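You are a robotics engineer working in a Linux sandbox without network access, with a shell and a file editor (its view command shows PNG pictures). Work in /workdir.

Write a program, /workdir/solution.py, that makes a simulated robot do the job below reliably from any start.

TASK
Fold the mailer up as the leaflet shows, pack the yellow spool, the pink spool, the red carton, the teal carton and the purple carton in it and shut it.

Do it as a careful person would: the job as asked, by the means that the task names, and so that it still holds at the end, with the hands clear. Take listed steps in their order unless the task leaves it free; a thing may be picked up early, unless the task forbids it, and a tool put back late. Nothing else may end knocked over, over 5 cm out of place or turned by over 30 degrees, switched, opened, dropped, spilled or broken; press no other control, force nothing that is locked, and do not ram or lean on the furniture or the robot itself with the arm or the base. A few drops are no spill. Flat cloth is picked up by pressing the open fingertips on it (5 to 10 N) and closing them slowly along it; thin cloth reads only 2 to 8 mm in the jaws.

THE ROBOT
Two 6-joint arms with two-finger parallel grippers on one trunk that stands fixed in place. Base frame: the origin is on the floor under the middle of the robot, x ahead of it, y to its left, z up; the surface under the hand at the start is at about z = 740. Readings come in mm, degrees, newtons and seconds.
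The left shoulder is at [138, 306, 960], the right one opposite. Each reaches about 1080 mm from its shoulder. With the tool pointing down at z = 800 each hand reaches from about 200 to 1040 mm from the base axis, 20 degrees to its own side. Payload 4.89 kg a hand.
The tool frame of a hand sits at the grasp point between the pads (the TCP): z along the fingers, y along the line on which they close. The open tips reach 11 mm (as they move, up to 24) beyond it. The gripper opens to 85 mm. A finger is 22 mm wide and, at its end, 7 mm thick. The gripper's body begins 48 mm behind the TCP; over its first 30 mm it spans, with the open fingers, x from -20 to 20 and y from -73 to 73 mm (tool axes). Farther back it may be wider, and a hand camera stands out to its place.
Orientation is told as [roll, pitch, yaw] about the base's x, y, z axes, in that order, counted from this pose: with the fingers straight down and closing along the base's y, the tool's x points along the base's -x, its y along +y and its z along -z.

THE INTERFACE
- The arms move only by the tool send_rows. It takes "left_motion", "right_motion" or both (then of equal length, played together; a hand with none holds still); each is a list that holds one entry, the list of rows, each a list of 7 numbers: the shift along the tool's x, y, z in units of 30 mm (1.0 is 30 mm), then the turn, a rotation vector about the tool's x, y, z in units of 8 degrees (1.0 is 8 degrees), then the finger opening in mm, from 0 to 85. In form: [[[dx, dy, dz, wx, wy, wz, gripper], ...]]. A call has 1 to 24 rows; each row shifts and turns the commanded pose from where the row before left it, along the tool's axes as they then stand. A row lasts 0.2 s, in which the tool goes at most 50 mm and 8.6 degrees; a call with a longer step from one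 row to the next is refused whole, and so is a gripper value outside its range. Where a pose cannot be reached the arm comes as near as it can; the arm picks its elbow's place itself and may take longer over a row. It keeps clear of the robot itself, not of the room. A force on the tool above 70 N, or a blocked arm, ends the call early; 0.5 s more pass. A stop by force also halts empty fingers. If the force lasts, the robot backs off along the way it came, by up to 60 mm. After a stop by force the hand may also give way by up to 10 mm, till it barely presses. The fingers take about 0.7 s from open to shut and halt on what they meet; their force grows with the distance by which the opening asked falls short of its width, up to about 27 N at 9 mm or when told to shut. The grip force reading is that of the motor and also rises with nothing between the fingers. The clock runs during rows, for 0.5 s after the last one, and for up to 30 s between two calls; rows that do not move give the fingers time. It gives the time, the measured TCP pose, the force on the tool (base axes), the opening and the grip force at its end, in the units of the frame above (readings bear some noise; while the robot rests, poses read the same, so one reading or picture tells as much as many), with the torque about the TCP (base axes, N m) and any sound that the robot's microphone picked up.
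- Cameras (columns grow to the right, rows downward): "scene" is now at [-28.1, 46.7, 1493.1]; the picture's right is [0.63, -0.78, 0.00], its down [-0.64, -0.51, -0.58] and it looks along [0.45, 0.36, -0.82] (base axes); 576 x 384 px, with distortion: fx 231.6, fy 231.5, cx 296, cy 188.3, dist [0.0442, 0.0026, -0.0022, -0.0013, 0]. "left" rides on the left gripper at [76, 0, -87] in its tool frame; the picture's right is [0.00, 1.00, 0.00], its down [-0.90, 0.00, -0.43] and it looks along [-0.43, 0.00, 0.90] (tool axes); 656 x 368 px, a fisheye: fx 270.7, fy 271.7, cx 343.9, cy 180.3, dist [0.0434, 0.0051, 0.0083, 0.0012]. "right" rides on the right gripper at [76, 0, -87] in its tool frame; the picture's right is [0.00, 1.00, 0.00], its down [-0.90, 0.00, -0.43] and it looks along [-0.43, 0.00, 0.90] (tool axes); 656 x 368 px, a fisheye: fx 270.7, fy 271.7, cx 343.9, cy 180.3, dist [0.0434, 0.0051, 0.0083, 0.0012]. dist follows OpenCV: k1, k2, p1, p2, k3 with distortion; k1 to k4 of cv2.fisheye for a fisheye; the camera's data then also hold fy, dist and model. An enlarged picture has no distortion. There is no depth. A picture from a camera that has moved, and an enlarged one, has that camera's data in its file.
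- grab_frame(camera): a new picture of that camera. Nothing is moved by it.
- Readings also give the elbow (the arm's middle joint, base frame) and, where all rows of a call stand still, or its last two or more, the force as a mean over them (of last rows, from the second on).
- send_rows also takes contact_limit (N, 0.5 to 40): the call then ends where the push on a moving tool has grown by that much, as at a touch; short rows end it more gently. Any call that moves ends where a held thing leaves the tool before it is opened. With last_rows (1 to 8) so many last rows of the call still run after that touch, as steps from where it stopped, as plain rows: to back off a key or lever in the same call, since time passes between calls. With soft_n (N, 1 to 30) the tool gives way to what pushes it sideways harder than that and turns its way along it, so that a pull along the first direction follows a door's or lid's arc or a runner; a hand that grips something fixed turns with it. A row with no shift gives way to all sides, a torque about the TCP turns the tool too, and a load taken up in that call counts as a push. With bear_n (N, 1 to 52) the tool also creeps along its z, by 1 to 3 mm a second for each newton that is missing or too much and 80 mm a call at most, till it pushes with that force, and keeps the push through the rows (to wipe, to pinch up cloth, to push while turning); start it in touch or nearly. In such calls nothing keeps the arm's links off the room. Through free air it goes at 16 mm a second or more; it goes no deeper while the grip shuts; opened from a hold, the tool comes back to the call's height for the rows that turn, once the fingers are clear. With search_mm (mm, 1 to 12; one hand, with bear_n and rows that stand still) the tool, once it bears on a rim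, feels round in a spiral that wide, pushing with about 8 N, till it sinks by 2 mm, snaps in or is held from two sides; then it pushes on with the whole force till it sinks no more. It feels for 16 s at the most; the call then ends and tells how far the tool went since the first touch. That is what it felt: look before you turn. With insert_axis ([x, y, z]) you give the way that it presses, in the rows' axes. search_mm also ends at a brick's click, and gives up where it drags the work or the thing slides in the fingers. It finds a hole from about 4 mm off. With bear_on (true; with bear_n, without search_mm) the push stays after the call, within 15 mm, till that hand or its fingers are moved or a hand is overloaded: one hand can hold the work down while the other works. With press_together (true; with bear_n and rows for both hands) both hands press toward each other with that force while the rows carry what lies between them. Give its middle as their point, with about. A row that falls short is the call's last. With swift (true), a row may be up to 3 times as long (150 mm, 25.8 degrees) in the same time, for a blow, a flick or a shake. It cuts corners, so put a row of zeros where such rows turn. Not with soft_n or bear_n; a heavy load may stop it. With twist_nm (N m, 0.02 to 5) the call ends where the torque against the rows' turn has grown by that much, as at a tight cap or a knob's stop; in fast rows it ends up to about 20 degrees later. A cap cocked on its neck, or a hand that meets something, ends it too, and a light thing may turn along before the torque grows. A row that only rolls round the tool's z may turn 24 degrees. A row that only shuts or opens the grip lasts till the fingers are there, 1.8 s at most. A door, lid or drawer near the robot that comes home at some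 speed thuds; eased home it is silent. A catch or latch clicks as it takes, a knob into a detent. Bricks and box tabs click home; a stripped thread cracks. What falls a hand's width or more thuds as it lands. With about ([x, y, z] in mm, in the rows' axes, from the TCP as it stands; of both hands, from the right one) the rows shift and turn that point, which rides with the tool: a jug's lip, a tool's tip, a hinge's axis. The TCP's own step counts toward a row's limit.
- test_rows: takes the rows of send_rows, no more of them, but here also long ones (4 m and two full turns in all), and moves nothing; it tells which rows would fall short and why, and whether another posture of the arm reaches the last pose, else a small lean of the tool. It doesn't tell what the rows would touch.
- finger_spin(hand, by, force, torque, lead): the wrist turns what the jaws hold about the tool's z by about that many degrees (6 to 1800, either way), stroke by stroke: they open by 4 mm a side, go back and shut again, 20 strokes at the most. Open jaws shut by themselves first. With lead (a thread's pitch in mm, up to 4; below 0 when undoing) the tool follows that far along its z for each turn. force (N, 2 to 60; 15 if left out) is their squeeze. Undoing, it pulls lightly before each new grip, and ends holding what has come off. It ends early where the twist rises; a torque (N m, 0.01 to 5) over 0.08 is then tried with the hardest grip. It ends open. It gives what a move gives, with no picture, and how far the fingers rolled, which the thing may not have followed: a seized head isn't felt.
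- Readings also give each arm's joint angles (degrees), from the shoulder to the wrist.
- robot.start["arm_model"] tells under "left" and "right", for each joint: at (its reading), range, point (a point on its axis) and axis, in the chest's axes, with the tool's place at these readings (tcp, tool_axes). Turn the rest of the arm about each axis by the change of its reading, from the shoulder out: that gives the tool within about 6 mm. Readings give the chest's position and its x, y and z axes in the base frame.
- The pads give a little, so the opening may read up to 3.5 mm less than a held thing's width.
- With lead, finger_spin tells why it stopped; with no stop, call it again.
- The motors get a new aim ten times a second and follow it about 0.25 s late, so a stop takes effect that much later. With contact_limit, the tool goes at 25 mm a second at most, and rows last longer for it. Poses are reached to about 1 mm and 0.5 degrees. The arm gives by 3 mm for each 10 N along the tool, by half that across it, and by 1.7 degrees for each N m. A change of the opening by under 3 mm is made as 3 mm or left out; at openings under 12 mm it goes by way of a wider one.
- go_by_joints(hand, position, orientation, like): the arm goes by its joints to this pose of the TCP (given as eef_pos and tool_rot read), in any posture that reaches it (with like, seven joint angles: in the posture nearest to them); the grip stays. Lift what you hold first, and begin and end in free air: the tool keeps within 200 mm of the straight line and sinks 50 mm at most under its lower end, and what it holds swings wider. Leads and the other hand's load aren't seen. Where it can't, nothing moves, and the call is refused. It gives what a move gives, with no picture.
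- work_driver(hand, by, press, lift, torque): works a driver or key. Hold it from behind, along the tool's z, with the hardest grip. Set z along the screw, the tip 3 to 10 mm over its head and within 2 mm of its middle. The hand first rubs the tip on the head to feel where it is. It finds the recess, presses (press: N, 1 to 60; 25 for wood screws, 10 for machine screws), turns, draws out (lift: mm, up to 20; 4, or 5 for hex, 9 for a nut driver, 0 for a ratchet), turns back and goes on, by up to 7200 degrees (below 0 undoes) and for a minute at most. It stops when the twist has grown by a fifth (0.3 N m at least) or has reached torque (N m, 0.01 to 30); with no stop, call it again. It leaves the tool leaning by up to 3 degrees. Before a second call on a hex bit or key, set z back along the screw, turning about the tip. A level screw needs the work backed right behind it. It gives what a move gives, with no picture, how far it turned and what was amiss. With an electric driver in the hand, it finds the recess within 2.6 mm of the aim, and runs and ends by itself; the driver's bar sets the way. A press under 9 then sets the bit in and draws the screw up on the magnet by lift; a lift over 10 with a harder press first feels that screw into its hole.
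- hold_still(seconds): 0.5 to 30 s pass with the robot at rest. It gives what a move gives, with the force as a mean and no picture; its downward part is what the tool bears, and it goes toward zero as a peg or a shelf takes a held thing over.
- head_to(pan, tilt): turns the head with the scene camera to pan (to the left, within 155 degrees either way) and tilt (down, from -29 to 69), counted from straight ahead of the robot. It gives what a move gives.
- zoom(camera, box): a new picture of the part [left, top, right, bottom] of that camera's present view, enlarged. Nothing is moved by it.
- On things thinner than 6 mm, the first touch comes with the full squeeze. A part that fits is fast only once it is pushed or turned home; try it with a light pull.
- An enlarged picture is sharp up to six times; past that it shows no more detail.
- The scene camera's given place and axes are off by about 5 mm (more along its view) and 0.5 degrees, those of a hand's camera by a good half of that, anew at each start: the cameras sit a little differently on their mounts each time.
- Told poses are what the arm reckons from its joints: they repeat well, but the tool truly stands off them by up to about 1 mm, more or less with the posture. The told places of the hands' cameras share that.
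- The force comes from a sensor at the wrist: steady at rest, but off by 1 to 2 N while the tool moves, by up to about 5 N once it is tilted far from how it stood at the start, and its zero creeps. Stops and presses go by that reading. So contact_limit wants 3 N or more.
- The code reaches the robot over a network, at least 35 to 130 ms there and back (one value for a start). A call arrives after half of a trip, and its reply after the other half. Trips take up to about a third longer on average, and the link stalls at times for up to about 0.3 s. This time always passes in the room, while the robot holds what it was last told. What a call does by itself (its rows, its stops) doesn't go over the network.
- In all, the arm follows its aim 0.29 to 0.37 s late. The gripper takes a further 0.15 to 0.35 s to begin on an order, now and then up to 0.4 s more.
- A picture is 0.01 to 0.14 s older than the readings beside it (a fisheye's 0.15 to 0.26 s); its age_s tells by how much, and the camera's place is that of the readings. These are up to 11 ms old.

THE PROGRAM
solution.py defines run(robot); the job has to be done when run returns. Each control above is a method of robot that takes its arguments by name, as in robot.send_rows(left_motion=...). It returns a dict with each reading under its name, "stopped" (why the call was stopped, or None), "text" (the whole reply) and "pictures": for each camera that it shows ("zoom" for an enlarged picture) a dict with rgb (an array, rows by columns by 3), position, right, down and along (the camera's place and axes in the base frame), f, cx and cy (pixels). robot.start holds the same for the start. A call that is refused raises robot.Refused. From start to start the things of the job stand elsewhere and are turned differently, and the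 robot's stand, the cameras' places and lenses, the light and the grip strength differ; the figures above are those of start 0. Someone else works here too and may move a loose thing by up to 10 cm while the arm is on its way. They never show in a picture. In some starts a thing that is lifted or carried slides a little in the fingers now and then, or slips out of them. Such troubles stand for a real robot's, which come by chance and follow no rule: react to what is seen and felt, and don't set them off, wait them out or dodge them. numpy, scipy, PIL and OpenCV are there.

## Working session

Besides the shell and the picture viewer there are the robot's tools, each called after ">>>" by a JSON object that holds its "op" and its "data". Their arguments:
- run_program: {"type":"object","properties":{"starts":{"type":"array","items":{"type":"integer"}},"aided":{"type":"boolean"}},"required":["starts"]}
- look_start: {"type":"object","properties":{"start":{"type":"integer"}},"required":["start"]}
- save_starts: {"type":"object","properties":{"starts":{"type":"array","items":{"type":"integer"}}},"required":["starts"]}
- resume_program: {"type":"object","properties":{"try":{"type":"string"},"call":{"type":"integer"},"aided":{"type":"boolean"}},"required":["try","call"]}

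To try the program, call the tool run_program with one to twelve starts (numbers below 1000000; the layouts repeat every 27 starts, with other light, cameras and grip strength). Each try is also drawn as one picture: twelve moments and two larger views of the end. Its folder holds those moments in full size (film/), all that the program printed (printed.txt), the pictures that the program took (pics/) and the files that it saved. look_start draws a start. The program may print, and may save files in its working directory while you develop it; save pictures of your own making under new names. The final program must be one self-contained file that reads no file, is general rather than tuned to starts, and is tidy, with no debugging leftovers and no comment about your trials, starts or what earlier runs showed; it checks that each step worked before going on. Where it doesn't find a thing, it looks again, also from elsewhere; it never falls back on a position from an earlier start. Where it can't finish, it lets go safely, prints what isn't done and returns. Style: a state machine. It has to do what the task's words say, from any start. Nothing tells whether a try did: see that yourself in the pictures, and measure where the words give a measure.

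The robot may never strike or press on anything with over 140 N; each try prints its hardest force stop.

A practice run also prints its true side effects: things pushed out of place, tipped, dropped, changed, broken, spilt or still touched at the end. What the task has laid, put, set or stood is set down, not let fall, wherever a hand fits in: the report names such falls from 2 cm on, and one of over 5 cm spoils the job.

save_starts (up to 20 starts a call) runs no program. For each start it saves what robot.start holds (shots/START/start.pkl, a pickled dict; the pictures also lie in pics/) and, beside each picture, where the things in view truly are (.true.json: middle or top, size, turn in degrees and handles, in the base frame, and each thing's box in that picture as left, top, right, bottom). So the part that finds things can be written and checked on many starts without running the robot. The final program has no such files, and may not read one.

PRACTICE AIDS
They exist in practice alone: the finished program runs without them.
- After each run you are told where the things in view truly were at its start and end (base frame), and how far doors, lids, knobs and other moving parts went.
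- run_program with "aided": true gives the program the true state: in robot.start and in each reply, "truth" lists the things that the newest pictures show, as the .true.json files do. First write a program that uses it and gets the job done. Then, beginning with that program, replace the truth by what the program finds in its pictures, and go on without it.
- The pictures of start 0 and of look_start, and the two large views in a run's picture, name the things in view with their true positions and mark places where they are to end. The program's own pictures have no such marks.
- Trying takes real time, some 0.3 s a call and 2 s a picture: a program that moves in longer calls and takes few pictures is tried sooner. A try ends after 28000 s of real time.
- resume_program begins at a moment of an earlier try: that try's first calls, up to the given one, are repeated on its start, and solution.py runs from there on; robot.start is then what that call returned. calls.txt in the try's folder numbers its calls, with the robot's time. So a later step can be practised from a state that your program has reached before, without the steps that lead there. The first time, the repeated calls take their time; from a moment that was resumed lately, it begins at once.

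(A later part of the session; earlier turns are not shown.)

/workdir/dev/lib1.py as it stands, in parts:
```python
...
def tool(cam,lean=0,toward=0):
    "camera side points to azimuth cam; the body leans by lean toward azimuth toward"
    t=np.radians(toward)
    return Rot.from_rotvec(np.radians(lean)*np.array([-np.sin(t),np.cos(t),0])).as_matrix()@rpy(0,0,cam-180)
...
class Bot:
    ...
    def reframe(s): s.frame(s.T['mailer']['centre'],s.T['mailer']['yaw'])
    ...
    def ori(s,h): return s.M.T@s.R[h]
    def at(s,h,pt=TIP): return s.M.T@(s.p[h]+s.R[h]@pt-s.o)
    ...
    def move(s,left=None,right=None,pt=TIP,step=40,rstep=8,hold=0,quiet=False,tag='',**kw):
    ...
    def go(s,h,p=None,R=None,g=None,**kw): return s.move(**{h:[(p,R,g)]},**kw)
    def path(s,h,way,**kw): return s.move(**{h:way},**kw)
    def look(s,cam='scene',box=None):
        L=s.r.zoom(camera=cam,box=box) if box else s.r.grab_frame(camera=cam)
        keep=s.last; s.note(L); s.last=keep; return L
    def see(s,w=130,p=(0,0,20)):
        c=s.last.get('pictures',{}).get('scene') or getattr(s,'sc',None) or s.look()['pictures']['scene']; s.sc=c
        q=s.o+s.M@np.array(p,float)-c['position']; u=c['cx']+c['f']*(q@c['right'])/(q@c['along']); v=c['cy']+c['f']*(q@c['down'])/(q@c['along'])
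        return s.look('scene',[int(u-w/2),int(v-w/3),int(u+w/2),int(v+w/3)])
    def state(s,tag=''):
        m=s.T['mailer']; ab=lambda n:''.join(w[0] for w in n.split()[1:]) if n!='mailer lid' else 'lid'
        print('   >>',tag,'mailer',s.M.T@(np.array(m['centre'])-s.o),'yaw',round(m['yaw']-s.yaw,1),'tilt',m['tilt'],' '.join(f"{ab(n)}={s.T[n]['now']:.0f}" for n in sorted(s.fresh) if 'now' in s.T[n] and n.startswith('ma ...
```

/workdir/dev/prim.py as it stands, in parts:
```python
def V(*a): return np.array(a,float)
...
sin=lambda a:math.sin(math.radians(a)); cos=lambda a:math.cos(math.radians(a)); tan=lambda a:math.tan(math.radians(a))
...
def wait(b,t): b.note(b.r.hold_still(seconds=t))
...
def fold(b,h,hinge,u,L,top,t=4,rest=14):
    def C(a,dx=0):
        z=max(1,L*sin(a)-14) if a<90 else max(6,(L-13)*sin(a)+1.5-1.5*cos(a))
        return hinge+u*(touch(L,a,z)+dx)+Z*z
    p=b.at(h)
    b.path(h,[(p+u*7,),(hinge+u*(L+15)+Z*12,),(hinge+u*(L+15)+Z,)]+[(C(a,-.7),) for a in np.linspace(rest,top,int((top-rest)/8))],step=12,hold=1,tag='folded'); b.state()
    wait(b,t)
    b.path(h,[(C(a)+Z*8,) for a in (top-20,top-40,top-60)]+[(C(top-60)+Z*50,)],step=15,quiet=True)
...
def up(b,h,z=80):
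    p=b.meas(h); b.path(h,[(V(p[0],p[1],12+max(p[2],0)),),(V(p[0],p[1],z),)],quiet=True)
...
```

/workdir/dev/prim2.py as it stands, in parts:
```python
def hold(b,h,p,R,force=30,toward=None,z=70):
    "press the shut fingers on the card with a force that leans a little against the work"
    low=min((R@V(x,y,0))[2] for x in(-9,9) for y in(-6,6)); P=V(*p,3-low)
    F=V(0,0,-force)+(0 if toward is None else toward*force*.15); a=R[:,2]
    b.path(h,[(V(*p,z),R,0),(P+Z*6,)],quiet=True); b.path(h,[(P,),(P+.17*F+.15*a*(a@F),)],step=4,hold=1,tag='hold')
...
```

View /workdir/dev/m.png

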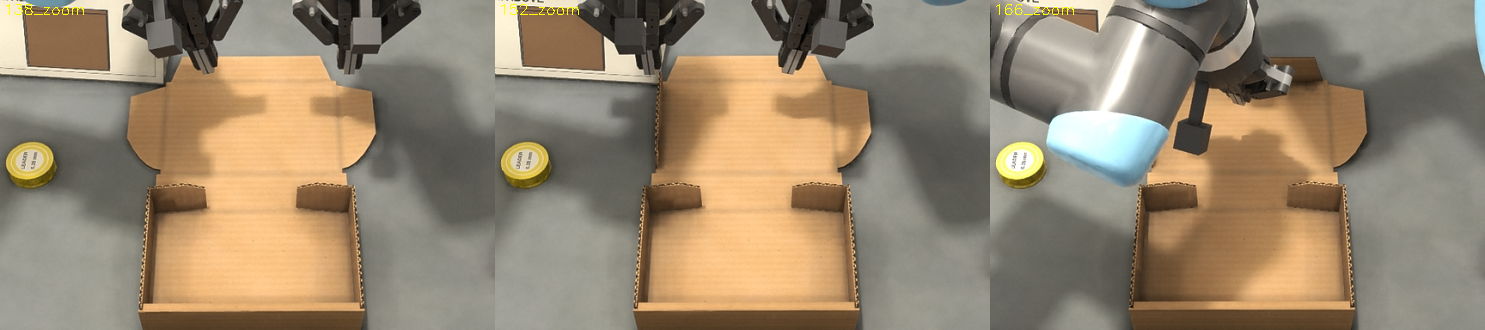

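```bash
cd /workdir; ls; ls dev runs; cat dev/lib1.py
```

```text
dev
pics
runs
shots
solution.py
start0
dev:
cam.py
e1.py
e10.py
e11.py
e12.py
e2.py
e3.py
e4.py
e5.py
e6.py
e7.py
e8.py
e9.py
front.py
kin.py
lay.py
lib0.py
lib1.py
m.png
m2.png
mk
mont.py
ov.py
ov_left_0.png
ov_left_1.png
ov_left_2.png
ov_right_0.png
ov_right_1.png
ov_right_2.png
ov_scene_0.png
ov_scene_1.png
ov_scene_2.png
pr
prim.py
prim2.py

runs:
003_start14
004_start14
005_start14
006_start14
007_start14
008_start14
009_start14
010_start14
011_start14
012_start14
013_start14
014_start14
015_start14
016_start14
017_start14
018_start14
019_start14
020_start14
021_start14
022_start14
023_start14
024_start14
025_start14
026_start14
027_start14
028_start14
029_start14
030_start14
import numpy as np, cv2, math, pickle, json
from scipy.spatial.transform import Rotation as Rot
np.set_printoptions(suppress=True,linewidth=200,precision=1)
R0=np.diag([-1.,1,-1])
def rpy(r=0,p=0,y=0): return Rot.from_euler('xyz',[r,p,y],degrees=True).as_matrix()@R0
def to_rpy(R): return Rot.from_matrix(R@R0).as_euler('xyz',degrees=True)
def rz(a): return Rot.from_euler('z',a,degrees=True).as_matrix()
def tool(cam,lean=0,toward=0):
    "camera side points to azimuth cam; the body leans by lean toward azimuth toward"
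    t=np.radians(toward)
    return Rot.from_rotvec(np.radians(lean)*np.array([-np.sin(t),np.cos(t),0])).as_matrix()@rpy(0,0,cam-180)
TIP=np.array([0,0,23.8])
H=('left','right')
class Bot:
    "poses are in the blank's frame, z=0 on the table"
    def __init__(s,robot,o=None,yaw=None):
        s.r=robot; s.last=robot.start; s.T={}; s.note(robot.start)
        s.p={h:np.array(robot.start[h+'_eef_pos'],float) for h in H}
        s.R={h:rpy(*robot.start[h+'_tool_rot']) for h in H}
        s.g={h:float(np.clip(robot.start[h+'_gripper_width'],0,85)) for h in H}
        if o is None: o,yaw=s.T['mailer']['centre'],s.T['mailer']['yaw']
        s.frame(o,yaw)
    def frame(s,o,yaw): s.o=np.array([o[0],o[1],740.]); s.M=rz(yaw); s.yaw=yaw
    def reframe(s): s.frame(s.T['mailer']['centre'],s.T['mailer']['yaw'])
    def note(s,L):
        snd=[l for l in L.get('text','').split('\n') if any(w in l for w in('click','sound','thud','heard','crack','snap'))]
        if snd: print('SOUND',snd,[k for k in L if not k.startswith(('left','right'))])
        s.last=L; s.fresh=[t['name'] for t in L.get('truth',[])]
        for t in L.get('truth',[]): s.T[t['name']]=t
    def sync(s,h):
        s.p[h]=np.array(s.last[h+'_eef_pos'],float); s.R[h]=rpy(*s.last[h+'_tool_rot'])
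    def ori(s,h): return s.M.T@s.R[h]
    def at(s,h,pt=TIP): return s.M.T@(s.p[h]+s.R[h]@pt-s.o)
    def meas(s,h,pt=TIP): return s.M.T@(np.array(s.last[h+'_eef_pos'])+rpy(*s.last[h+'_tool_rot'])@pt-s.o)
    def F(s,h): return s.M.T@np.array(s.last[h+'_ft_force'])
    def rows(s,h,way,pt,step,rstep):
        p,R,g=s.p[h],s.R[h],s.g[h]; rows=[]
        for w in way:
            w=list(w)+[None]*(3-len(w))
            R1=R if w[1] is None else s.M@w[1]; q0=p+R@pt
            q1=q0 if w[0] is None else s.o+s.M@np.array(w[0],float); g=g if w[2] is None else w[2]
            rv=Rot.from_matrix(R.T@R1).as_rotvec()
            n=max(1,math.ceil(np.linalg.norm(q1-q0)/step-1e-6),math.ceil(np.degrees(np.linalg.norm(rv))/rstep-1e-6))
            for i in range(1,n+1):
                Rn=R@Rot.from_rotvec(rv/n).as_matrix(); pn=q0+(q1-q0)*i/n-Rn@pt
                rows.append([float(x) for x in(*(R.T@(pn-p)/30),*(np.degrees(rv)/n/8),g)]); p,R=pn,Rn
        return rows,p,R,g
    def move(s,left=None,right=None,pt=TIP,step=40,rstep=8,hold=0,quiet=False,tag='',**kw):
        plan={h:s.rows(h,w,np.array(pt[h] if isinstance(pt,dict) else pt,float),step,rstep) for h,w in(('left',left),('right',right)) if w}
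        n=max(len(v[0]) for v in plan.values())+hold
        for v in plan.values(): v[0].extend([[0,0,0,0,0,0,v[3]]]*(n-len(v[0])))
        for i in range(0,n,24):
            s.note(s.r.send_rows(**{h+'_motion':[v[0][i:i+24]] for h,v in plan.items()},**kw))
            if s.last['stopped']: break
        for h,v in plan.items():
            s.p[h],s.R[h],s.g[h]=v[1:]
            q=np.array(pt[h] if isinstance(pt,dict) else pt,float)
            if not quiet: print(f"{tag} {s.last['time_s']}s {h[0]} cmd{s.at(h,q)} got{s.meas(h,q)} F{s.F(h)} w{s.last[h+'_gripper_width']}",s.extra())
            if s.last['stopped'] or 'bear_n' in kw or 'soft_n' in kw: s.sync(h)
            if h+' hand out of reach' in s.last['text']: print('SHORT',[l for l in s.last['text'].split('\n') if 'out of reach' in l]); s.sync(h)
        return s.last
    def extra(s):
        return " | ".join(l[:160] for l in s.last['text'].split('\n') if not l.startswith(('time_s','left_','right_','chest','head pan','left joints','right joints')))
    def go(s,h,p=None,R=None,g=None,**kw): return s.move(**{h:[(p,R,g)]},**kw)
    def path(s,h,way,**kw): return s.move(**{h:way},**kw)
    def look(s,cam='scene',box=None):
        L=s.r.zoom(camera=cam,box=box) if box else s.r.grab_frame(camera=cam)
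        keep=s.last; s.note(L); s.last=keep; return L
    def see(s,w=130,p=(0,0,20)):
        c=s.last.get('pictures',{}).get('scene') or getattr(s,'sc',None) or s.look()['pictures']['scene']; s.sc=c
        q=s.o+s.M@np.array(p,float)-c['position']; u=c['cx']+c['f']*(q@c['right'])/(q@c['along']); v=c['cy']+c['f']*(q@c['down'])/(q@c['along'])
        return s.look('scene',[int(u-w/2),int(v-w/3),int(u+w/2),int(v+w/3)])
    def state(s,tag=''):
        m=s.T['mailer']; ab=lambda n:''.join(w[0] for w in n.split()[1:]) if n!='mailer lid' else 'lid'
        print('   >>',tag,'mailer',s.M.T@(np.array(m['centre'])-s.o),'yaw',round(m['yaw']-s.yaw,1),'tilt',m['tilt'],' '.join(f"{ab(n)}={s.T[n]['now']:.0f}" for n in sorted(s.fresh) if 'now' in s.T[n] and n.startswith('mailer')))
```

```bash
cd /workdir; cat dev/prim.py dev/prim2.py dev/front.py dev/e11.py dev/e8.py dev/e12.py; cat dev/mk
```

```text
def V(*a): return np.array(a,float)
Z=V(0,0,1)
def az(u): return math.degrees(math.atan2(u[1],u[0]))
def dirv(a): return V(math.cos(math.radians(a)),math.sin(math.radians(a)),0)
sin=lambda a:math.sin(math.radians(a)); cos=lambda a:math.cos(math.radians(a)); tan=lambda a:math.tan(math.radians(a))
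def tipz(g): return -33.1+math.sqrt(57.2**2-(g/2-5.5)**2)
BH,BO=[0,7,10,38,45,90],[6.5,6.5,12,12,30,60]
def touch(L,a,z):
    "distance from the hinge of the shut fingers' middle when their back touches a flap at angle a"
    cx,cz=L*cos(a)+1.5*sin(a),1.5+L*sin(a)-1.5*cos(a)
    x=[cx+np.interp(cz-z,BH,BO)]
    x+=[(z+h-1.5)/tan(a)+1.5/sin(a)+o for h,o in zip(BH,BO) if z+h<cz]
    return max(x)
def wait(b,t): b.note(b.r.hold_still(seconds=t))
def lift(b,h,hinge,u,L,R,force=10,a1=38,z0=-2.,g=0):
    P=lambda r,a:hinge+u*(6.5+g/2+r*cos(a))+Z*(z0+r*sin(a)+tipz(g)-23.8)
    b.path(h,[(P(L+8,0)+Z*70,R,g),(P(L+6,0)+Z*10,),(P(L+4,0)+Z*3,),(P(L+4,0),)],hold=1,quiet=True,step=30)
    r=L-force/3.5
    while r>L-12:
        b.go(h,P(r,0),hold=1,quiet=True,step=3); f=b.F(h)@u
        if f>force*.85: break
        r-=max(.8,min(2.5,(force-f)/2.7))
    b.path(h,[(P(r,a),) for a in np.linspace(0,a1,9)[1:]],hold=1,tag=f'load {r-L:.1f} {f:.1f} lifted'); b.state()
def fold(b,h,hinge,u,L,top,t=4,rest=14):
    def C(a,dx=0):
        z=max(1,L*sin(a)-14) if a<90 else max(6,(L-13)*sin(a)+1.5-1.5*cos(a))
        return hinge+u*(touch(L,a,z)+dx)+Z*z
    p=b.at(h)
    b.path(h,[(p+u*7,),(hinge+u*(L+15)+Z*12,),(hinge+u*(L+15)+Z,)]+[(C(a,-.7),) for a in np.linspace(rest,top,int((top-rest)/8))],step=12,hold=1,tag='folded'); b.state()
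    wait(b,t)
    b.path(h,[(C(a)+Z*8,) for a in (top-20,top-40,top-60)]+[(C(top-60)+Z*50,)],step=15,quiet=True)
def hold(b,h,p,R,depth=7,z=70):
    b.path(h,[(V(*p,z),R,0),(V(*p,8),)],quiet=True); b.go(h,V(*p,3-depth),step=4,hold=1,tag='hold')
def up(b,h,z=80):
    p=b.meas(h); b.path(h,[(V(p[0],p[1],12+max(p[2],0)),),(V(p[0],p[1],z),)],quiet=True)
def ear(b,h,sx,sy,top=145,t=3,r=40,z=20):
    e=V(104*sx,68.2*sy,z)
    def P(a):
        d=V(-sx*sin(a),sy*cos(a),0); n=V(sx*cos(a),sy*sin(a),0); R=b.ori(h)
        return e+d*r+n*(1.5+11*abs(n@R[:,0])+12*abs(n@R[:,1]))
    b.path(h,[(P(-25)+Z*55,),(P(-25),)]+[(P(a),) for a in np.linspace(-10,top,13)],step=25,hold=1,tag=f'ear{sx},{sy}'); b.state()
    wait(b,t); b.path(h,[(P(top-15)+Z*10,),(P(top-35)+Z*30,),(P(top-35)+Z*55,)],quiet=True,step=20); b.state('released')
def hold(b,h,p,R,force=30,toward=None,z=70):
    "press the shut fingers on the card with a force that leans a little against the work"
    low=min((R@V(x,y,0))[2] for x in(-9,9) for y in(-6,6)); P=V(*p,3-low)
    F=V(0,0,-force)+(0 if toward is None else toward*force*.15); a=R[:,2]
    b.path(h,[(V(*p,z),R,0),(P+Z*6,)],quiet=True); b.path(h,[(P,),(P+.17*F+.15*a*(a@F),)],step=4,hold=1,tag='hold')
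def chain(parts):
    "points of the outer face of a chain of (length, crease angle)"
    p,a,out=V(0,1.5),0,[]
    for L,t in parts:
        a+=t; d=V(cos(a),sin(a)); out.append(p+V(d[1],-d[0])*1.5+np.linspace(0,L,int(L)+1)[:,None]*d); p=p+L*d
    return np.concatenate(out)
def behind(parts,below=16,zmin=.5):
    "(out, up) of the shut fingers' tip when they touch the chain's outer face"
    c=chain(parts); z=max(zmin,c[-1-int(below),1] if parts and sum(t for _,t in parts)>90 else c[-1,1]-below)
    c=c[c[:,1]>=z-.01]; return (c[:,0]+np.interp(c[:,1]-z,BH,BO)).max(),z
def ear(b,h,sx,sy,top=150,t=3,r=40,z=24,a0=-62):
    e=V(101.5*sx,68.2*sy,z)
    def P(a):
        d=V(-sx*sin(a),sy*cos(a),0); n=V(sx*cos(a),sy*sin(a),0); R=b.ori(h)
        return e+d*r+n*(1.5+11*abs(n@R[:,0])+12*abs(n@R[:,1]))
    b.path(h,[(P(a0)+Z*50,),(P(a0),)]+[(P(a),) for a in np.linspace(a0+15,top,13)],step=25,hold=1,tag=f'ear{sx},{sy}'); b.state()
    wait(b,t); b.path(h,[(P(a),) for a in(top-20,top-40,top-60,top-78)]+[(P(top-78)+Z*50,)],quiet=True,step=20); b.state('released')
def front(b,h,o,x=25):
    hg,u,L=V(x,-71.5,0),V(0,-1,0),100.5
    lift(b,h,V(x,-121,0),u,51,tool(0),force=14,a1=52); wait(b,1.5); b.state()
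    p=b.at(h)
    b.path(h,[(p+u*12,),(hg+u*(L+13)+Z*25,),(hg+u*(L+13)+Z*.5,)],step=15,hold=1,quiet=True)
    def C(a,c):
        x,z=behind([(48,a),(7,c*.6),(45.5,c*.4)]); return hg+u*x+Z*z
    def D(a,c):
        x,z=chain([(48,a),(7,c*.7),(45.5,c*.3)])[-18]; return hg+u*x+Z*(z+6.5*abs(tan(a+c))+1.5)
    b.path(h,[(C(*ac),) for ac in[(0,20),(0,35),(0,48),(10,52),(20,52),(30,50)]]+[(C(a,48),tool(0,(a-30)/4,0)) for a in(40,50,60,70,80,88)],step=15,hold=1,tag='up'); b.state()
    for cs in((60,75,90),(100,110)):
        b.path(h,[(D(88,c),) for c in cs],step=8,hold=1,tag=f'roll{cs}'); b.state()
    b.see()
    b.path(o,[(V(5,25,30),),(V(-50,30,100),tool(150,25,140)),(V(-65,-30,100),tool(180,18,180),40),(V(-60,-61,75),)],hold=2,tag='over'); b.state()
    b.look(o)
    b.go(o,V(-60,-61,42),step=6,hold=1,tag='on'); b.state()
    b.go(o,V(-60,-59,28),None,32,step=4,hold=1,tag='down'); b.state(); b.look(o)
    b.go(o,V(-60,-61,14),None,26,step=4,hold=1,tag='down'); b.state(); b.look(o)
    b.go(h,b.at(h)+V(30,0,70),quiet=True)
    b.go(o,V(-60,-67,14),None,14,hold=2,tag='near'); b.state()
    b.go(o,V(-60,-68,14),None,3,hold=4,tag='pinch'); b.state(); b.look(o)
    b.go(o,None,None,30,hold=2,tag='open'); b.state()
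    b.go(o,V(-60,-68,120),hold=1); b.state()
def run(robot):
    b=Bot(robot)
    b.move(left=[((-65,0,120),tool(-90,15,180),0)],right=[((160,0,120),tool(-90),0)],quiet=True)
    hg,u=V(101.5,0,0),V(1,0,0)
    hold(b,'left',(-55,0),tool(-90,15,180),25,u)
    lift(b,'right',hg,u,48.2,tool(-90)); fold(b,'right',hg,u,48.2,165); up(b,'left'); b.see(); b.state(); b.reframe()
    b.move(left=[((-160,0,80),tool(-90),0)],right=[((55,0,80),tool(-90,15,0),0)],quiet=True)
    hold(b,'right',(45,0),tool(-90,15,0),25,-u)
    lift(b,'left',-hg,-u,48.2,tool(-90)); fold(b,'left',-hg,-u,48.2,165); b.see(); b.state()
    ear(b,'left',-1,-1); ear(b,'left',-1,1); b.see()
    up(b,'right'); b.reframe()
    b.move(left=[((-55,0,80),tool(-90,15,180),0)],right=[((130,-100,80),tool(-90),0)],quiet=True)
    hold(b,'left',(-45,0),tool(-90,15,180),15)
    ear(b,'right',1,-1); ear(b,'right',1,1); up(b,'left')
    b.move(left=[((-150,0,180),tool(-90),0)],right=[((200,0,180),tool(-90),0)],quiet=True); b.see(); b.state()
def run(robot):
    b=Bot(robot,(428,31),-87); b.look(); b.reframe(); b.state()
    Rh=tool(120,28,110)
    b.move(left=[((0,20,150),tool(190),0),((0,20,100),Rh,0)],right=[((25,-180,150),tool(0),0)],quiet=True)
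    hold(b,'left',(10,20),Rh,38,V(0,-1,0))
    front(b,'right','left'); b.see(); b.state()
def run(robot):
    b=Bot(robot,(430,31),-87); b.look(); b.reframe(); b.g['left']=0
    b.move(left=[((-150,0,150),tool(-90),0),((-40,200,120),tool(-90,15,180),0)],right=[((20,-63,130),),((160,0,130),tool(-90)),((160,200,120),)],quiet=True)
    hg,u=V(96.8,200,0),V(1,0,0)
    hold(b,'left',(-45,200),tool(-90,15,180),25,u)
    lift(b,'right',hg,u,41.2,tool(-90)); fold(b,'right',hg,u,41.2,165); up(b,'left'); b.see(150,(0,120,20)); b.state()
    b.move(left=[((-150,200,80),tool(-90),0)],right=[((45,200,80),tool(-90,15,0),0)],quiet=True)
    hold(b,'right',(40,200),tool(-90,15,0),25,-u); hg=V(-96.8,200,0)
    lift(b,'left',hg,-u,41.2,tool(-90)); fold(b,'left',hg,-u,41.2,165); up(b,'right'); b.see(150,(0,120,20)); b.state()
    Rh=tool(-110,25,-110)
    b.move(left=[((-100,150,110),),((0,160,90),Rh,0)],right=[((120,260,110),),((0,310,90),tool(0),0)],quiet=True)
    hg,u=V(0,252.6,0),V(0,1,0)
    hold(b,'left',(0,160),Rh,32,u)
    lift(b,'right',hg,u,40.4,tool(0),force=14); fold(b,'right',hg,u,40.4,165); up(b,'left'); b.see(150,(0,120,20)); b.state()
#!/bin/bash
cd /workdir; cat dev/lib1.py "$@" > solution.py; date +%T
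```

```bash
cd /workdir; cat dev/kin.py; cat dev/lay.py
```

```text
LIM=np.array([[-170,170],[-95,112],[2,164],[-66,273],[-170,170],[-175,175]],float)
def ik(h,p,R):
    "joint angles (6) and key points for TCP poses p (...,3), R (...,3,3)"
    m=np.array([1,1 if h=='left' else -1,1.]); p=np.asarray(p,float)*m; x=R[...,0]*m; z=R[...,2]*m
    B=np.array([60,420,960.]); W=p-242*z; d=W-B; r=np.hypot(d[...,0],d[...,1])
    q1=-np.arctan2(d[...,1],d[...,0])-np.arcsin(np.clip(134/r,-1,1)); o=np.zeros_like(q1); up=np.array([0,0,1.])
    f=np.stack([np.cos(q1),-np.sin(q1),o],-1); n=np.stack([np.sin(q1),np.cos(q1),o],-1)
    dot=lambda a,b:(a*b).sum(-1)
    q5=np.arccos(-dot(z,n)); a=np.cross(z,n); a/=np.linalg.norm(a,axis=-1,keepdims=True)
    P=W-100*a; u,v=dot(P-B,f),P[...,2]-B[2]; c=(u*u+v*v-425**2-392**2)/(2*425*392)
    q3=np.arccos(np.clip(c,-1,1)); q2=np.arctan2(u,v)-np.arctan2(392*np.sin(q3),425+392*np.cos(q3))
    q4=q2+q3+np.pi/2-np.arctan2(dot(a,f),a[...,2]); q6=np.arctan2(dot(np.cross(-a,x),-z),dot(-a,x))
    E=B+425*(f*np.sin(q2)[...,None]+up*np.cos(q2)[...,None])
    pts=dict(S=B-138*n,E1=E-138*n,E2=E-7*n,W1=P+127*n,W2=P,W3=W,T=p)
    return np.degrees(np.stack([q1,q2,q3,q4,q5,q6],-1)),{k:v*m for k,v in pts.items()}
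def hand_balls(g):
    t,k=-33.1+math.sqrt(57.2**2-(g/2-5.5)**2),60+14*g/85
    b=[(0,s*y,z,r) for s in(1,-1) for y,z,r in((g/2+4,t-11,12),(g/2+7,t-32,15),(k*.4+g*.32,t-55,17),(k-19,t-84+g*.25,20),(20,-90,27))]
    return np.array(b+[(0,0,-65,24),(0,0,-118,42),(0,0,-155,42),(0,0,-195,42),(80,0,-102,30),(45,0,-120,22),(-38,0,-105,28)],float)
def balls(h,p,R,g):
    "joint angles and spheres (...,n,4) of an arm"
    q,k=ik(h,p,R); hb=hand_balls(g); c=[np.asarray(p)[...,None,:]+hb[:,:3]@np.swapaxes(R,-1,-2)]; r=[hb[:,3]]
    for a,b,ts,rad in(('T','W3',(1,1.12),44),('W3','W2',(.5,1,1.15),44),('W2','W1',(-.15,.5,1,1.12),44),('W1','E2',np.linspace(.12,1,7),50),('E1','S',np.linspace(0,.8,6),65)):
        ts=np.array(ts)[:,None]; c.append(k[a][...,None,:]*(1-ts)+k[b][...,None,:]*ts); r.append(np.full(len(ts),rad))
    c=np.concatenate(c,-2); return q,np.concatenate([c,np.broadcast_to(np.concatenate(r)[:,None],c.shape[:-1]+(1,))],-1)
def gap(A,B):
    A,B=A.reshape(-1,4),B.reshape(-1,4)
    return (np.linalg.norm(A[:,None,:3]-B[None,:,:3],axis=-1)-A[:,None,3]-B[None,:,3]).min()
def margin(q): return np.minimum(q-LIM[:,0],LIM[:,1]-q).min()
import json,glob,numpy as np
def layout(k):
    T={}
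    for f in glob.glob(f'/workdir/shots/{k}/pics/*.true.json'):
        for t in json.load(open(f))['things']: T[t['name']]=t
    return T
if __name__=='__main__':
  for k in range(27):
    T=layout(k); m=T['mailer']; o=np.array(m['centre'][:2]); a=np.radians(m['yaw']); M=np.array([[np.cos(a),-np.sin(a)],[np.sin(a),np.cos(a)]])
    W=lambda x,y:(o+M@[x,y]).round().astype(int); Bf=lambda p:(M.T@(np.array(p[:2])-o)).round().astype(int)
    l=T.get('leaflet')
    print(k,o.astype(int),int(m['yaw']),'front',W(0,-172),'flap',W(0,293),'leaf',l and (Bf(l['centre']),int(l['yaw']-m['yaw'])),*[Bf(T[n]['centre']) if n in T else None for n in('yellow spool','pink spool','red carton','teal carton','purple carton')])
```

```bash
cd /workdir; python dev/lay.py; cat dev/cam.py dev/pr dev/mont.py; ls runs/030_start14/pics | tail; tail -15 runs/030_start14/calls.txt; ls start0/pics
```

```text
0 [454 372] -82 front [284 348] flap [744 413] leaf None [-230   33] [-331   17] [ 139 -181] [227 126] [287   0]
1 [646 -77] -149 front [557  70] flap [ 797 -328] leaf None [-249  -49] [-199 -136] [267 -49] [213  33] [321 126]
2 [673  45] -137 front [556 171] flap [ 873 -169] leaf None [-247  -61] [-302   86] [ 381 -140] [239 -68] [197 164]
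3 [724   4] -153 front [646 157] flap [ 857 -257] leaf None [-196 -178] [-326  -83] [224 253] [238 -52] [201 105]
4 [756   4] -139 front [643 134] flap [ 948 -217] leaf None [-238 -110] [-200    8] [ 227 -110] [298  27] [238 170]
5 [427 375] -94 front [255 387] flap [719 355] leaf None [-316  -20] [-258 -151] [246 -48] [261  44] [193 278]
6 [627  62] -165 front [582 228] flap [ 703 -221] leaf None [-238 -252] [-253  -67] [251 217] [ 34 343] [238  54]
7 [592   5] -106 front [427  52] flap [874 -76] leaf (array([-414,  164]), 20) [-264   26] [-328  -67] [260 -67] [304  92] [245 211]
8 [399 426] -93 front [227 435] flap [692 411] leaf (array([-406,  281]), 0) [-255  -96] [-220    3] [304  46] [339 171] [167 268]
9 [722 -98] -112 front [563 -34] flap [ 994 -208] leaf None [-220  -76] [-368  -80] [ 204 -246] [ 304 -193] [  79 -236]
10 [621  28] -140 front [510 160] flap [ 809 -196] leaf None [-220  -40] [-185  165] [215  86] [227 -26] [190 310]
11 [720  13] -117 front [567  91] flap [ 981 -120] leaf None [-210   -2] [-211   86] [ 228 -258] [ 155 -224] [278 -95]
12 [587 353] -54 front [448 252] flap [824 525] leaf None [-243   78] [-269  -71] [ 236 -182] [ 136 -291] [284   5]
13 [704  -7] -134 front [580 112] flap [ 915 -211] leaf None [-377   -1] [-288  -69] [ 196 -183] [233 -89] [337 -70]
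14 [426  31] -87 front [254  22] flap [719  46] leaf (array([-303,  366]), -5) [-236  133] [-204 -106] [267  14] [334 -78] [354 104]
15 [675  67] 17 front [725 -97] flap [589 347] leaf None [205 130] [248  58] [-239  -33] [-132 -243] [-298  -58]
16 [688 102] -168 front [652 270] flap [ 749 -185] leaf None [-184 -190] [-222  -91] [235 373] [276  -2] [150 327]
17 [683 115] -144 front [582 254] flap [ 855 -122] leaf None [-290   -4] [-246 -166] [202 159] [268  39] [361 250]
18 [459 306] -86 front [287 294] flap [751 326] leaf None [-347  -60] [-313   66] [305  -9] [203 -44] [217 145]
19 [623 449] 107 front [787 499] flap [343 363] leaf None [334 209] [268 148] [-341   89] [-118  345] [-226   85]
20 [681 124] -132 front [553 239] flap [899 -72] leaf None [-236  -67] [-274  119] [261   5] [ 339 -142] [209 131]
21 [694 -53] -128 front [558  53] flap [ 925 -233] leaf None [-200  114] [-268  -53] [ 168 -186] [313 -36] [225 -21]
22 [635 385] 61 front [785 302] flap [379 527] leaf None [142 375] [205 166] [-225  176] [-276  -86] [-314   98]
23 [776  58] -159 front [714 219] flap [ 881 -216] leaf None [-263 -107] [-125 -163] [300 159] [267  17] [215 144]
24 [759  49] -148 front [668 195] flap [ 914 -199] leaf None [-312  -92] [-231 -162] [256 -72] [185 296] [233  70]
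25 [563 372] -108 front [399 425] flap [842 281] leaf None [-207 -167] [-208 -304] [ 255 -165] [256   5] [309  90]
26 [ 693 -156] 151 front [776  -6] flap [ 551 -412] leaf None [ -17 -375] [  81 -296] [ 258 -142] [211 139] [252  22]
import numpy as np, cv2, json
def load(f):
    c=json.load(open(f[:-4]+'.json')); c['rgb']=cv2.imread(f)[:,:,::-1].copy()
    for k in('position','right','down','along'): c[k]=np.array(c[k],float)
    return c
def project(c,P):
    P=np.asarray(P,float); Q=(P-c['position'])@np.array([c['right'],c['down'],c['along']]).T
    x,y,z=Q[...,0],Q[...,1],Q[...,2]; m=c.get('model'); fy=c.get('fy',c['f'])
    if m=='fisheye':
        r=np.hypot(x,y)+1e-9; t=np.arctan2(r,z); k=c['dist']; t2=t*t
        d=t*(1+t2*(k[0]+t2*(k[1]+t2*(k[2]+t2*k[3])))); u,v=x/r*d,y/r*d
    else:
        z=np.maximum(z,1e-3); u,v=x/z,y/z
        if m=='radial':
            k=c['dist']; r2=u*u+v*v; s=1+r2*(k[0]+r2*(k[1]+r2*k[4]))
            u,v=u*s+2*k[2]*u*v+k[3]*(r2+2*u*u),v*s+k[2]*(r2+2*v*v)+2*k[3]*u*v
    return np.stack([u*c['f']+c['cx'],v*fy+c['cy']],-1)
def ortho(c,o,ex,ey,xr,yr,s):
    X,Y=np.meshgrid(np.arange(xr[0],xr[1],1/s),np.arange(yr[0],yr[1],1/s))
    uv=project(c,np.array(o)+X[...,None]*ex+Y[...,None]*ey).astype(np.float32)
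    return cv2.remap(c['rgb'],uv[...,0],uv[...,1],cv2.INTER_CUBIC)
def grid(im,xr,yr,s,st=10):
    im=im.copy()
    for x in range(int(np.ceil(xr[0]/st))*st,int(xr[1]),st):
        for y in range(int(np.ceil(yr[0]/st))*st,int(yr[1]),st):
            cv2.circle(im,(round((x-xr[0])*s),round((y-yr[0])*s)),1 if (x%50 or y%50) else 2,(0,0,255),-1)
        if x%(2*st)==0: cv2.putText(im,str(x),(round((x-xr[0])*s)-10,12),0,.4,(255,255,0),1)
    for y in range(int(np.ceil(yr[0]/st))*st,int(yr[1]),st):
        if y%(2*st)==0: cv2.putText(im,str(y),(0,round((y-yr[0])*s)+4),0,.4,(255,255,0),1)
    return im
#!/bin/bash
# print the head of the last run's output that the tool reply leaves out
cd /workdir; f=$(ls -d runs/* | tail -1)/printed.txt; n=$(wc -c < $f); [ $n -gt 2900 ] && head -c $((n-2800)) $f; echo; date +%T
import sys,cv2,numpy as np
out,cols,h=sys.argv[1],int(sys.argv[2]),int(sys.argv[3])
ims=[]
for f in sys.argv[4:]:
    im=cv2.imread(f); im=cv2.resize(im,(int(im.shape[1]*h/im.shape[0]),h),interpolation=cv2.INTER_AREA if h<im.shape[0] else cv2.INTER_CUBIC)
    cv2.putText(im,f.split('/')[-1][:-4],(3,14),cv2.FONT_HERSHEY_SIMPLEX,.5,(0,255,255),1); ims.append(im)
w=max(i.shape[1] for i in ims)
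ims=[np.pad(i,((0,0),(0,w-i.shape[1]),(0,0))) for i in ims]
while len(ims)%cols: ims.append(np.zeros_like(ims[0]))
cv2.imwrite(out,np.vstack([np.hstack(ims[i:i+cols]) for i in range(0,len(ims),cols)]))
122_scene.json
122_scene.png
137_scene.json
137_scene.png
138_zoom.json
138_zoom.png
152_zoom.json
152_zoom.png
166_zoom.json
166_zoom.png
116 229.1 s send_rows
117 230.4 s send_rows
118 230.7 s zoom
119 234.4 s send_rows
120 235.7 s send_rows
121 237.7 s send_rows
122 239.8 s send_rows
123 241.3 s send_rows
124 242.4 s send_rows
125 245.1 s send_rows
126 250.4 s send_rows
127 255.1 s hold_still
128 258.2 s send_rows
129 259.5 s send_rows
130 259.6 s zoom
000_left.json
000_left.png
000_right.json
000_right.png
000_scene.json
000_scene.png
```

View /workdir/runs/030_start14/film.png

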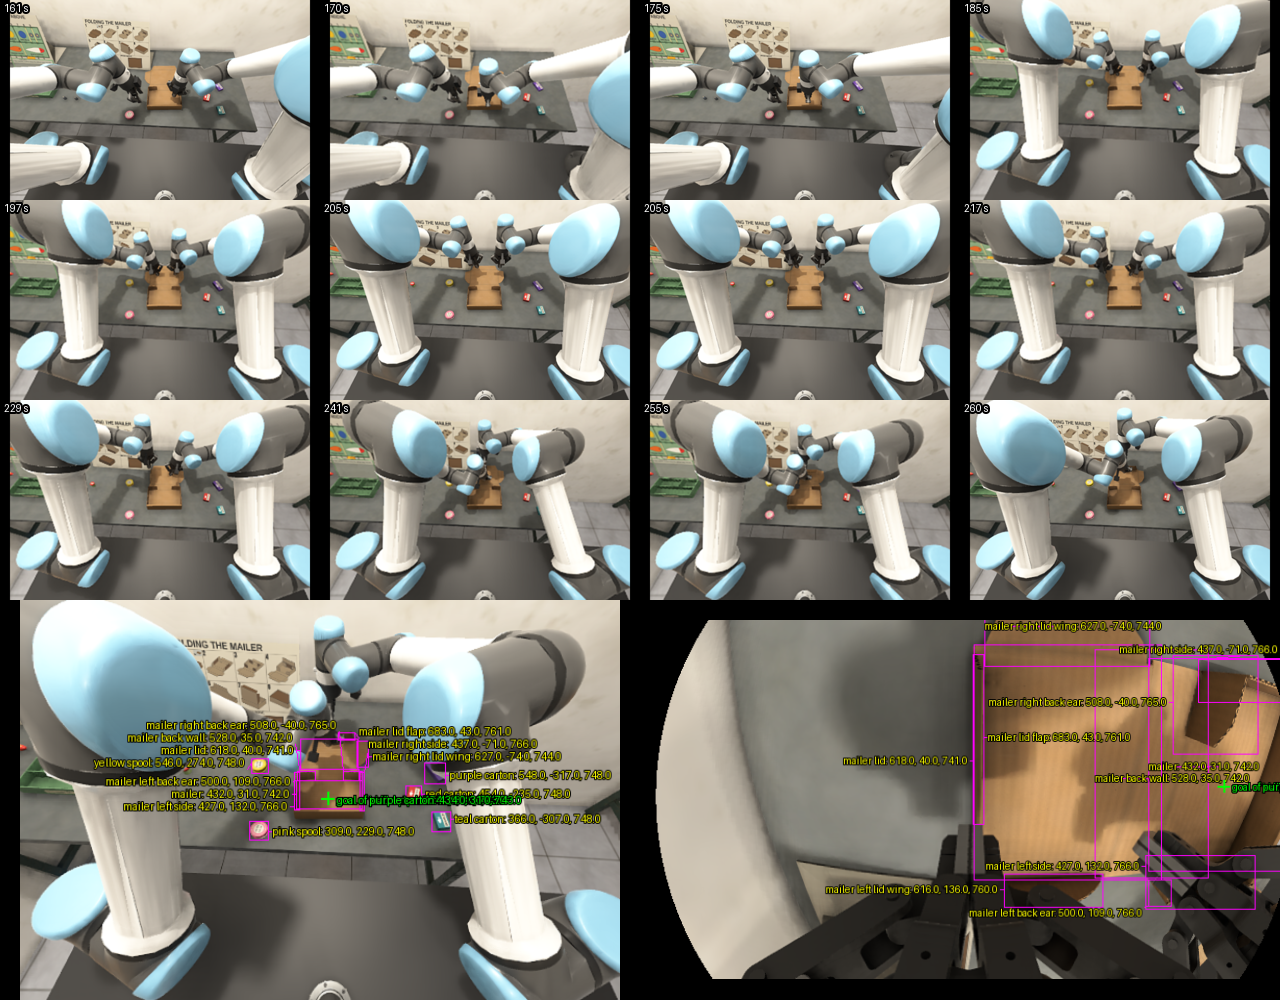

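```bash
cd /workdir; cat > dev/e13.py <<'E'
def run(robot):
    b=Bot(robot,(432,31),-87); b.look(); b.reframe(); b.g['left']=b.g['right']=0; b.state()
    b.move(left=[((-30,170,110),tool(-90,15,180)),((-40,200,80),)],right=[((60,260,120),),((160,200,120),tool(-90))],quiet=True)
    hg,u=V(96.8,200,0),V(1,0,0); L=41.2
    hold(b,'left',(-40,200),tool(-90,15,180),35,u)
    b.path('right',[(hg+u*(L+15)+Z*30,),(hg+u*(L+15)+Z*0,)],quiet=True,hold=1)
    for x in(L+7,L+4,L+1,L-2,L-8): b.go('right',hg+u*x,step=4,hold=1); b.state()
    fold(b,'right',hg,u,L,165); up(b,'left'); b.see(150,(0,120,20)); b.state(); b.reframe()
    Rh=tool(-110,25,-130)
    b.move(left=[((-40,100,120),),((-20,-68,100),Rh,0)],right=[((60,220,120),),((0,252,100),tool(0),30)],quiet=True)
    b.path('left',[((-20,-68,58),),((-20,-68,47),)],step=5,hold=1,tag='hold')
    b.go('right',(0,251.5,16),hold=1); b.go('right',None,None,0,hold=3,tag='grip'); b.state(); b.look('right')
    def A(a):
        return (V(0,71.5,1.5)+V(0,cos(a),sin(a))*(180-a*.03)+V(0,-sin(a),cos(a))*14.5,tool(0,a,-90))
    for aa in((5,10,15,20),(25,30,35,40),(45,50)):
        b.path('right',[A(a) for a in aa],hold=1,tag=f'lid{aa}'); b.state()
    wait(b,3); b.see(200,(0,120,50)); b.state()
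    b.go('right',None,None,40,hold=2); b.state()
    b.go('right',b.at('right')-b.ori('right')[:,2]*45,hold=2); b.state(); b.see(200,(0,120,50)); b.state()
E
dev/mk dev/prim.py dev/prim2.py dev/e13.py
```

```text
07:26:07
```

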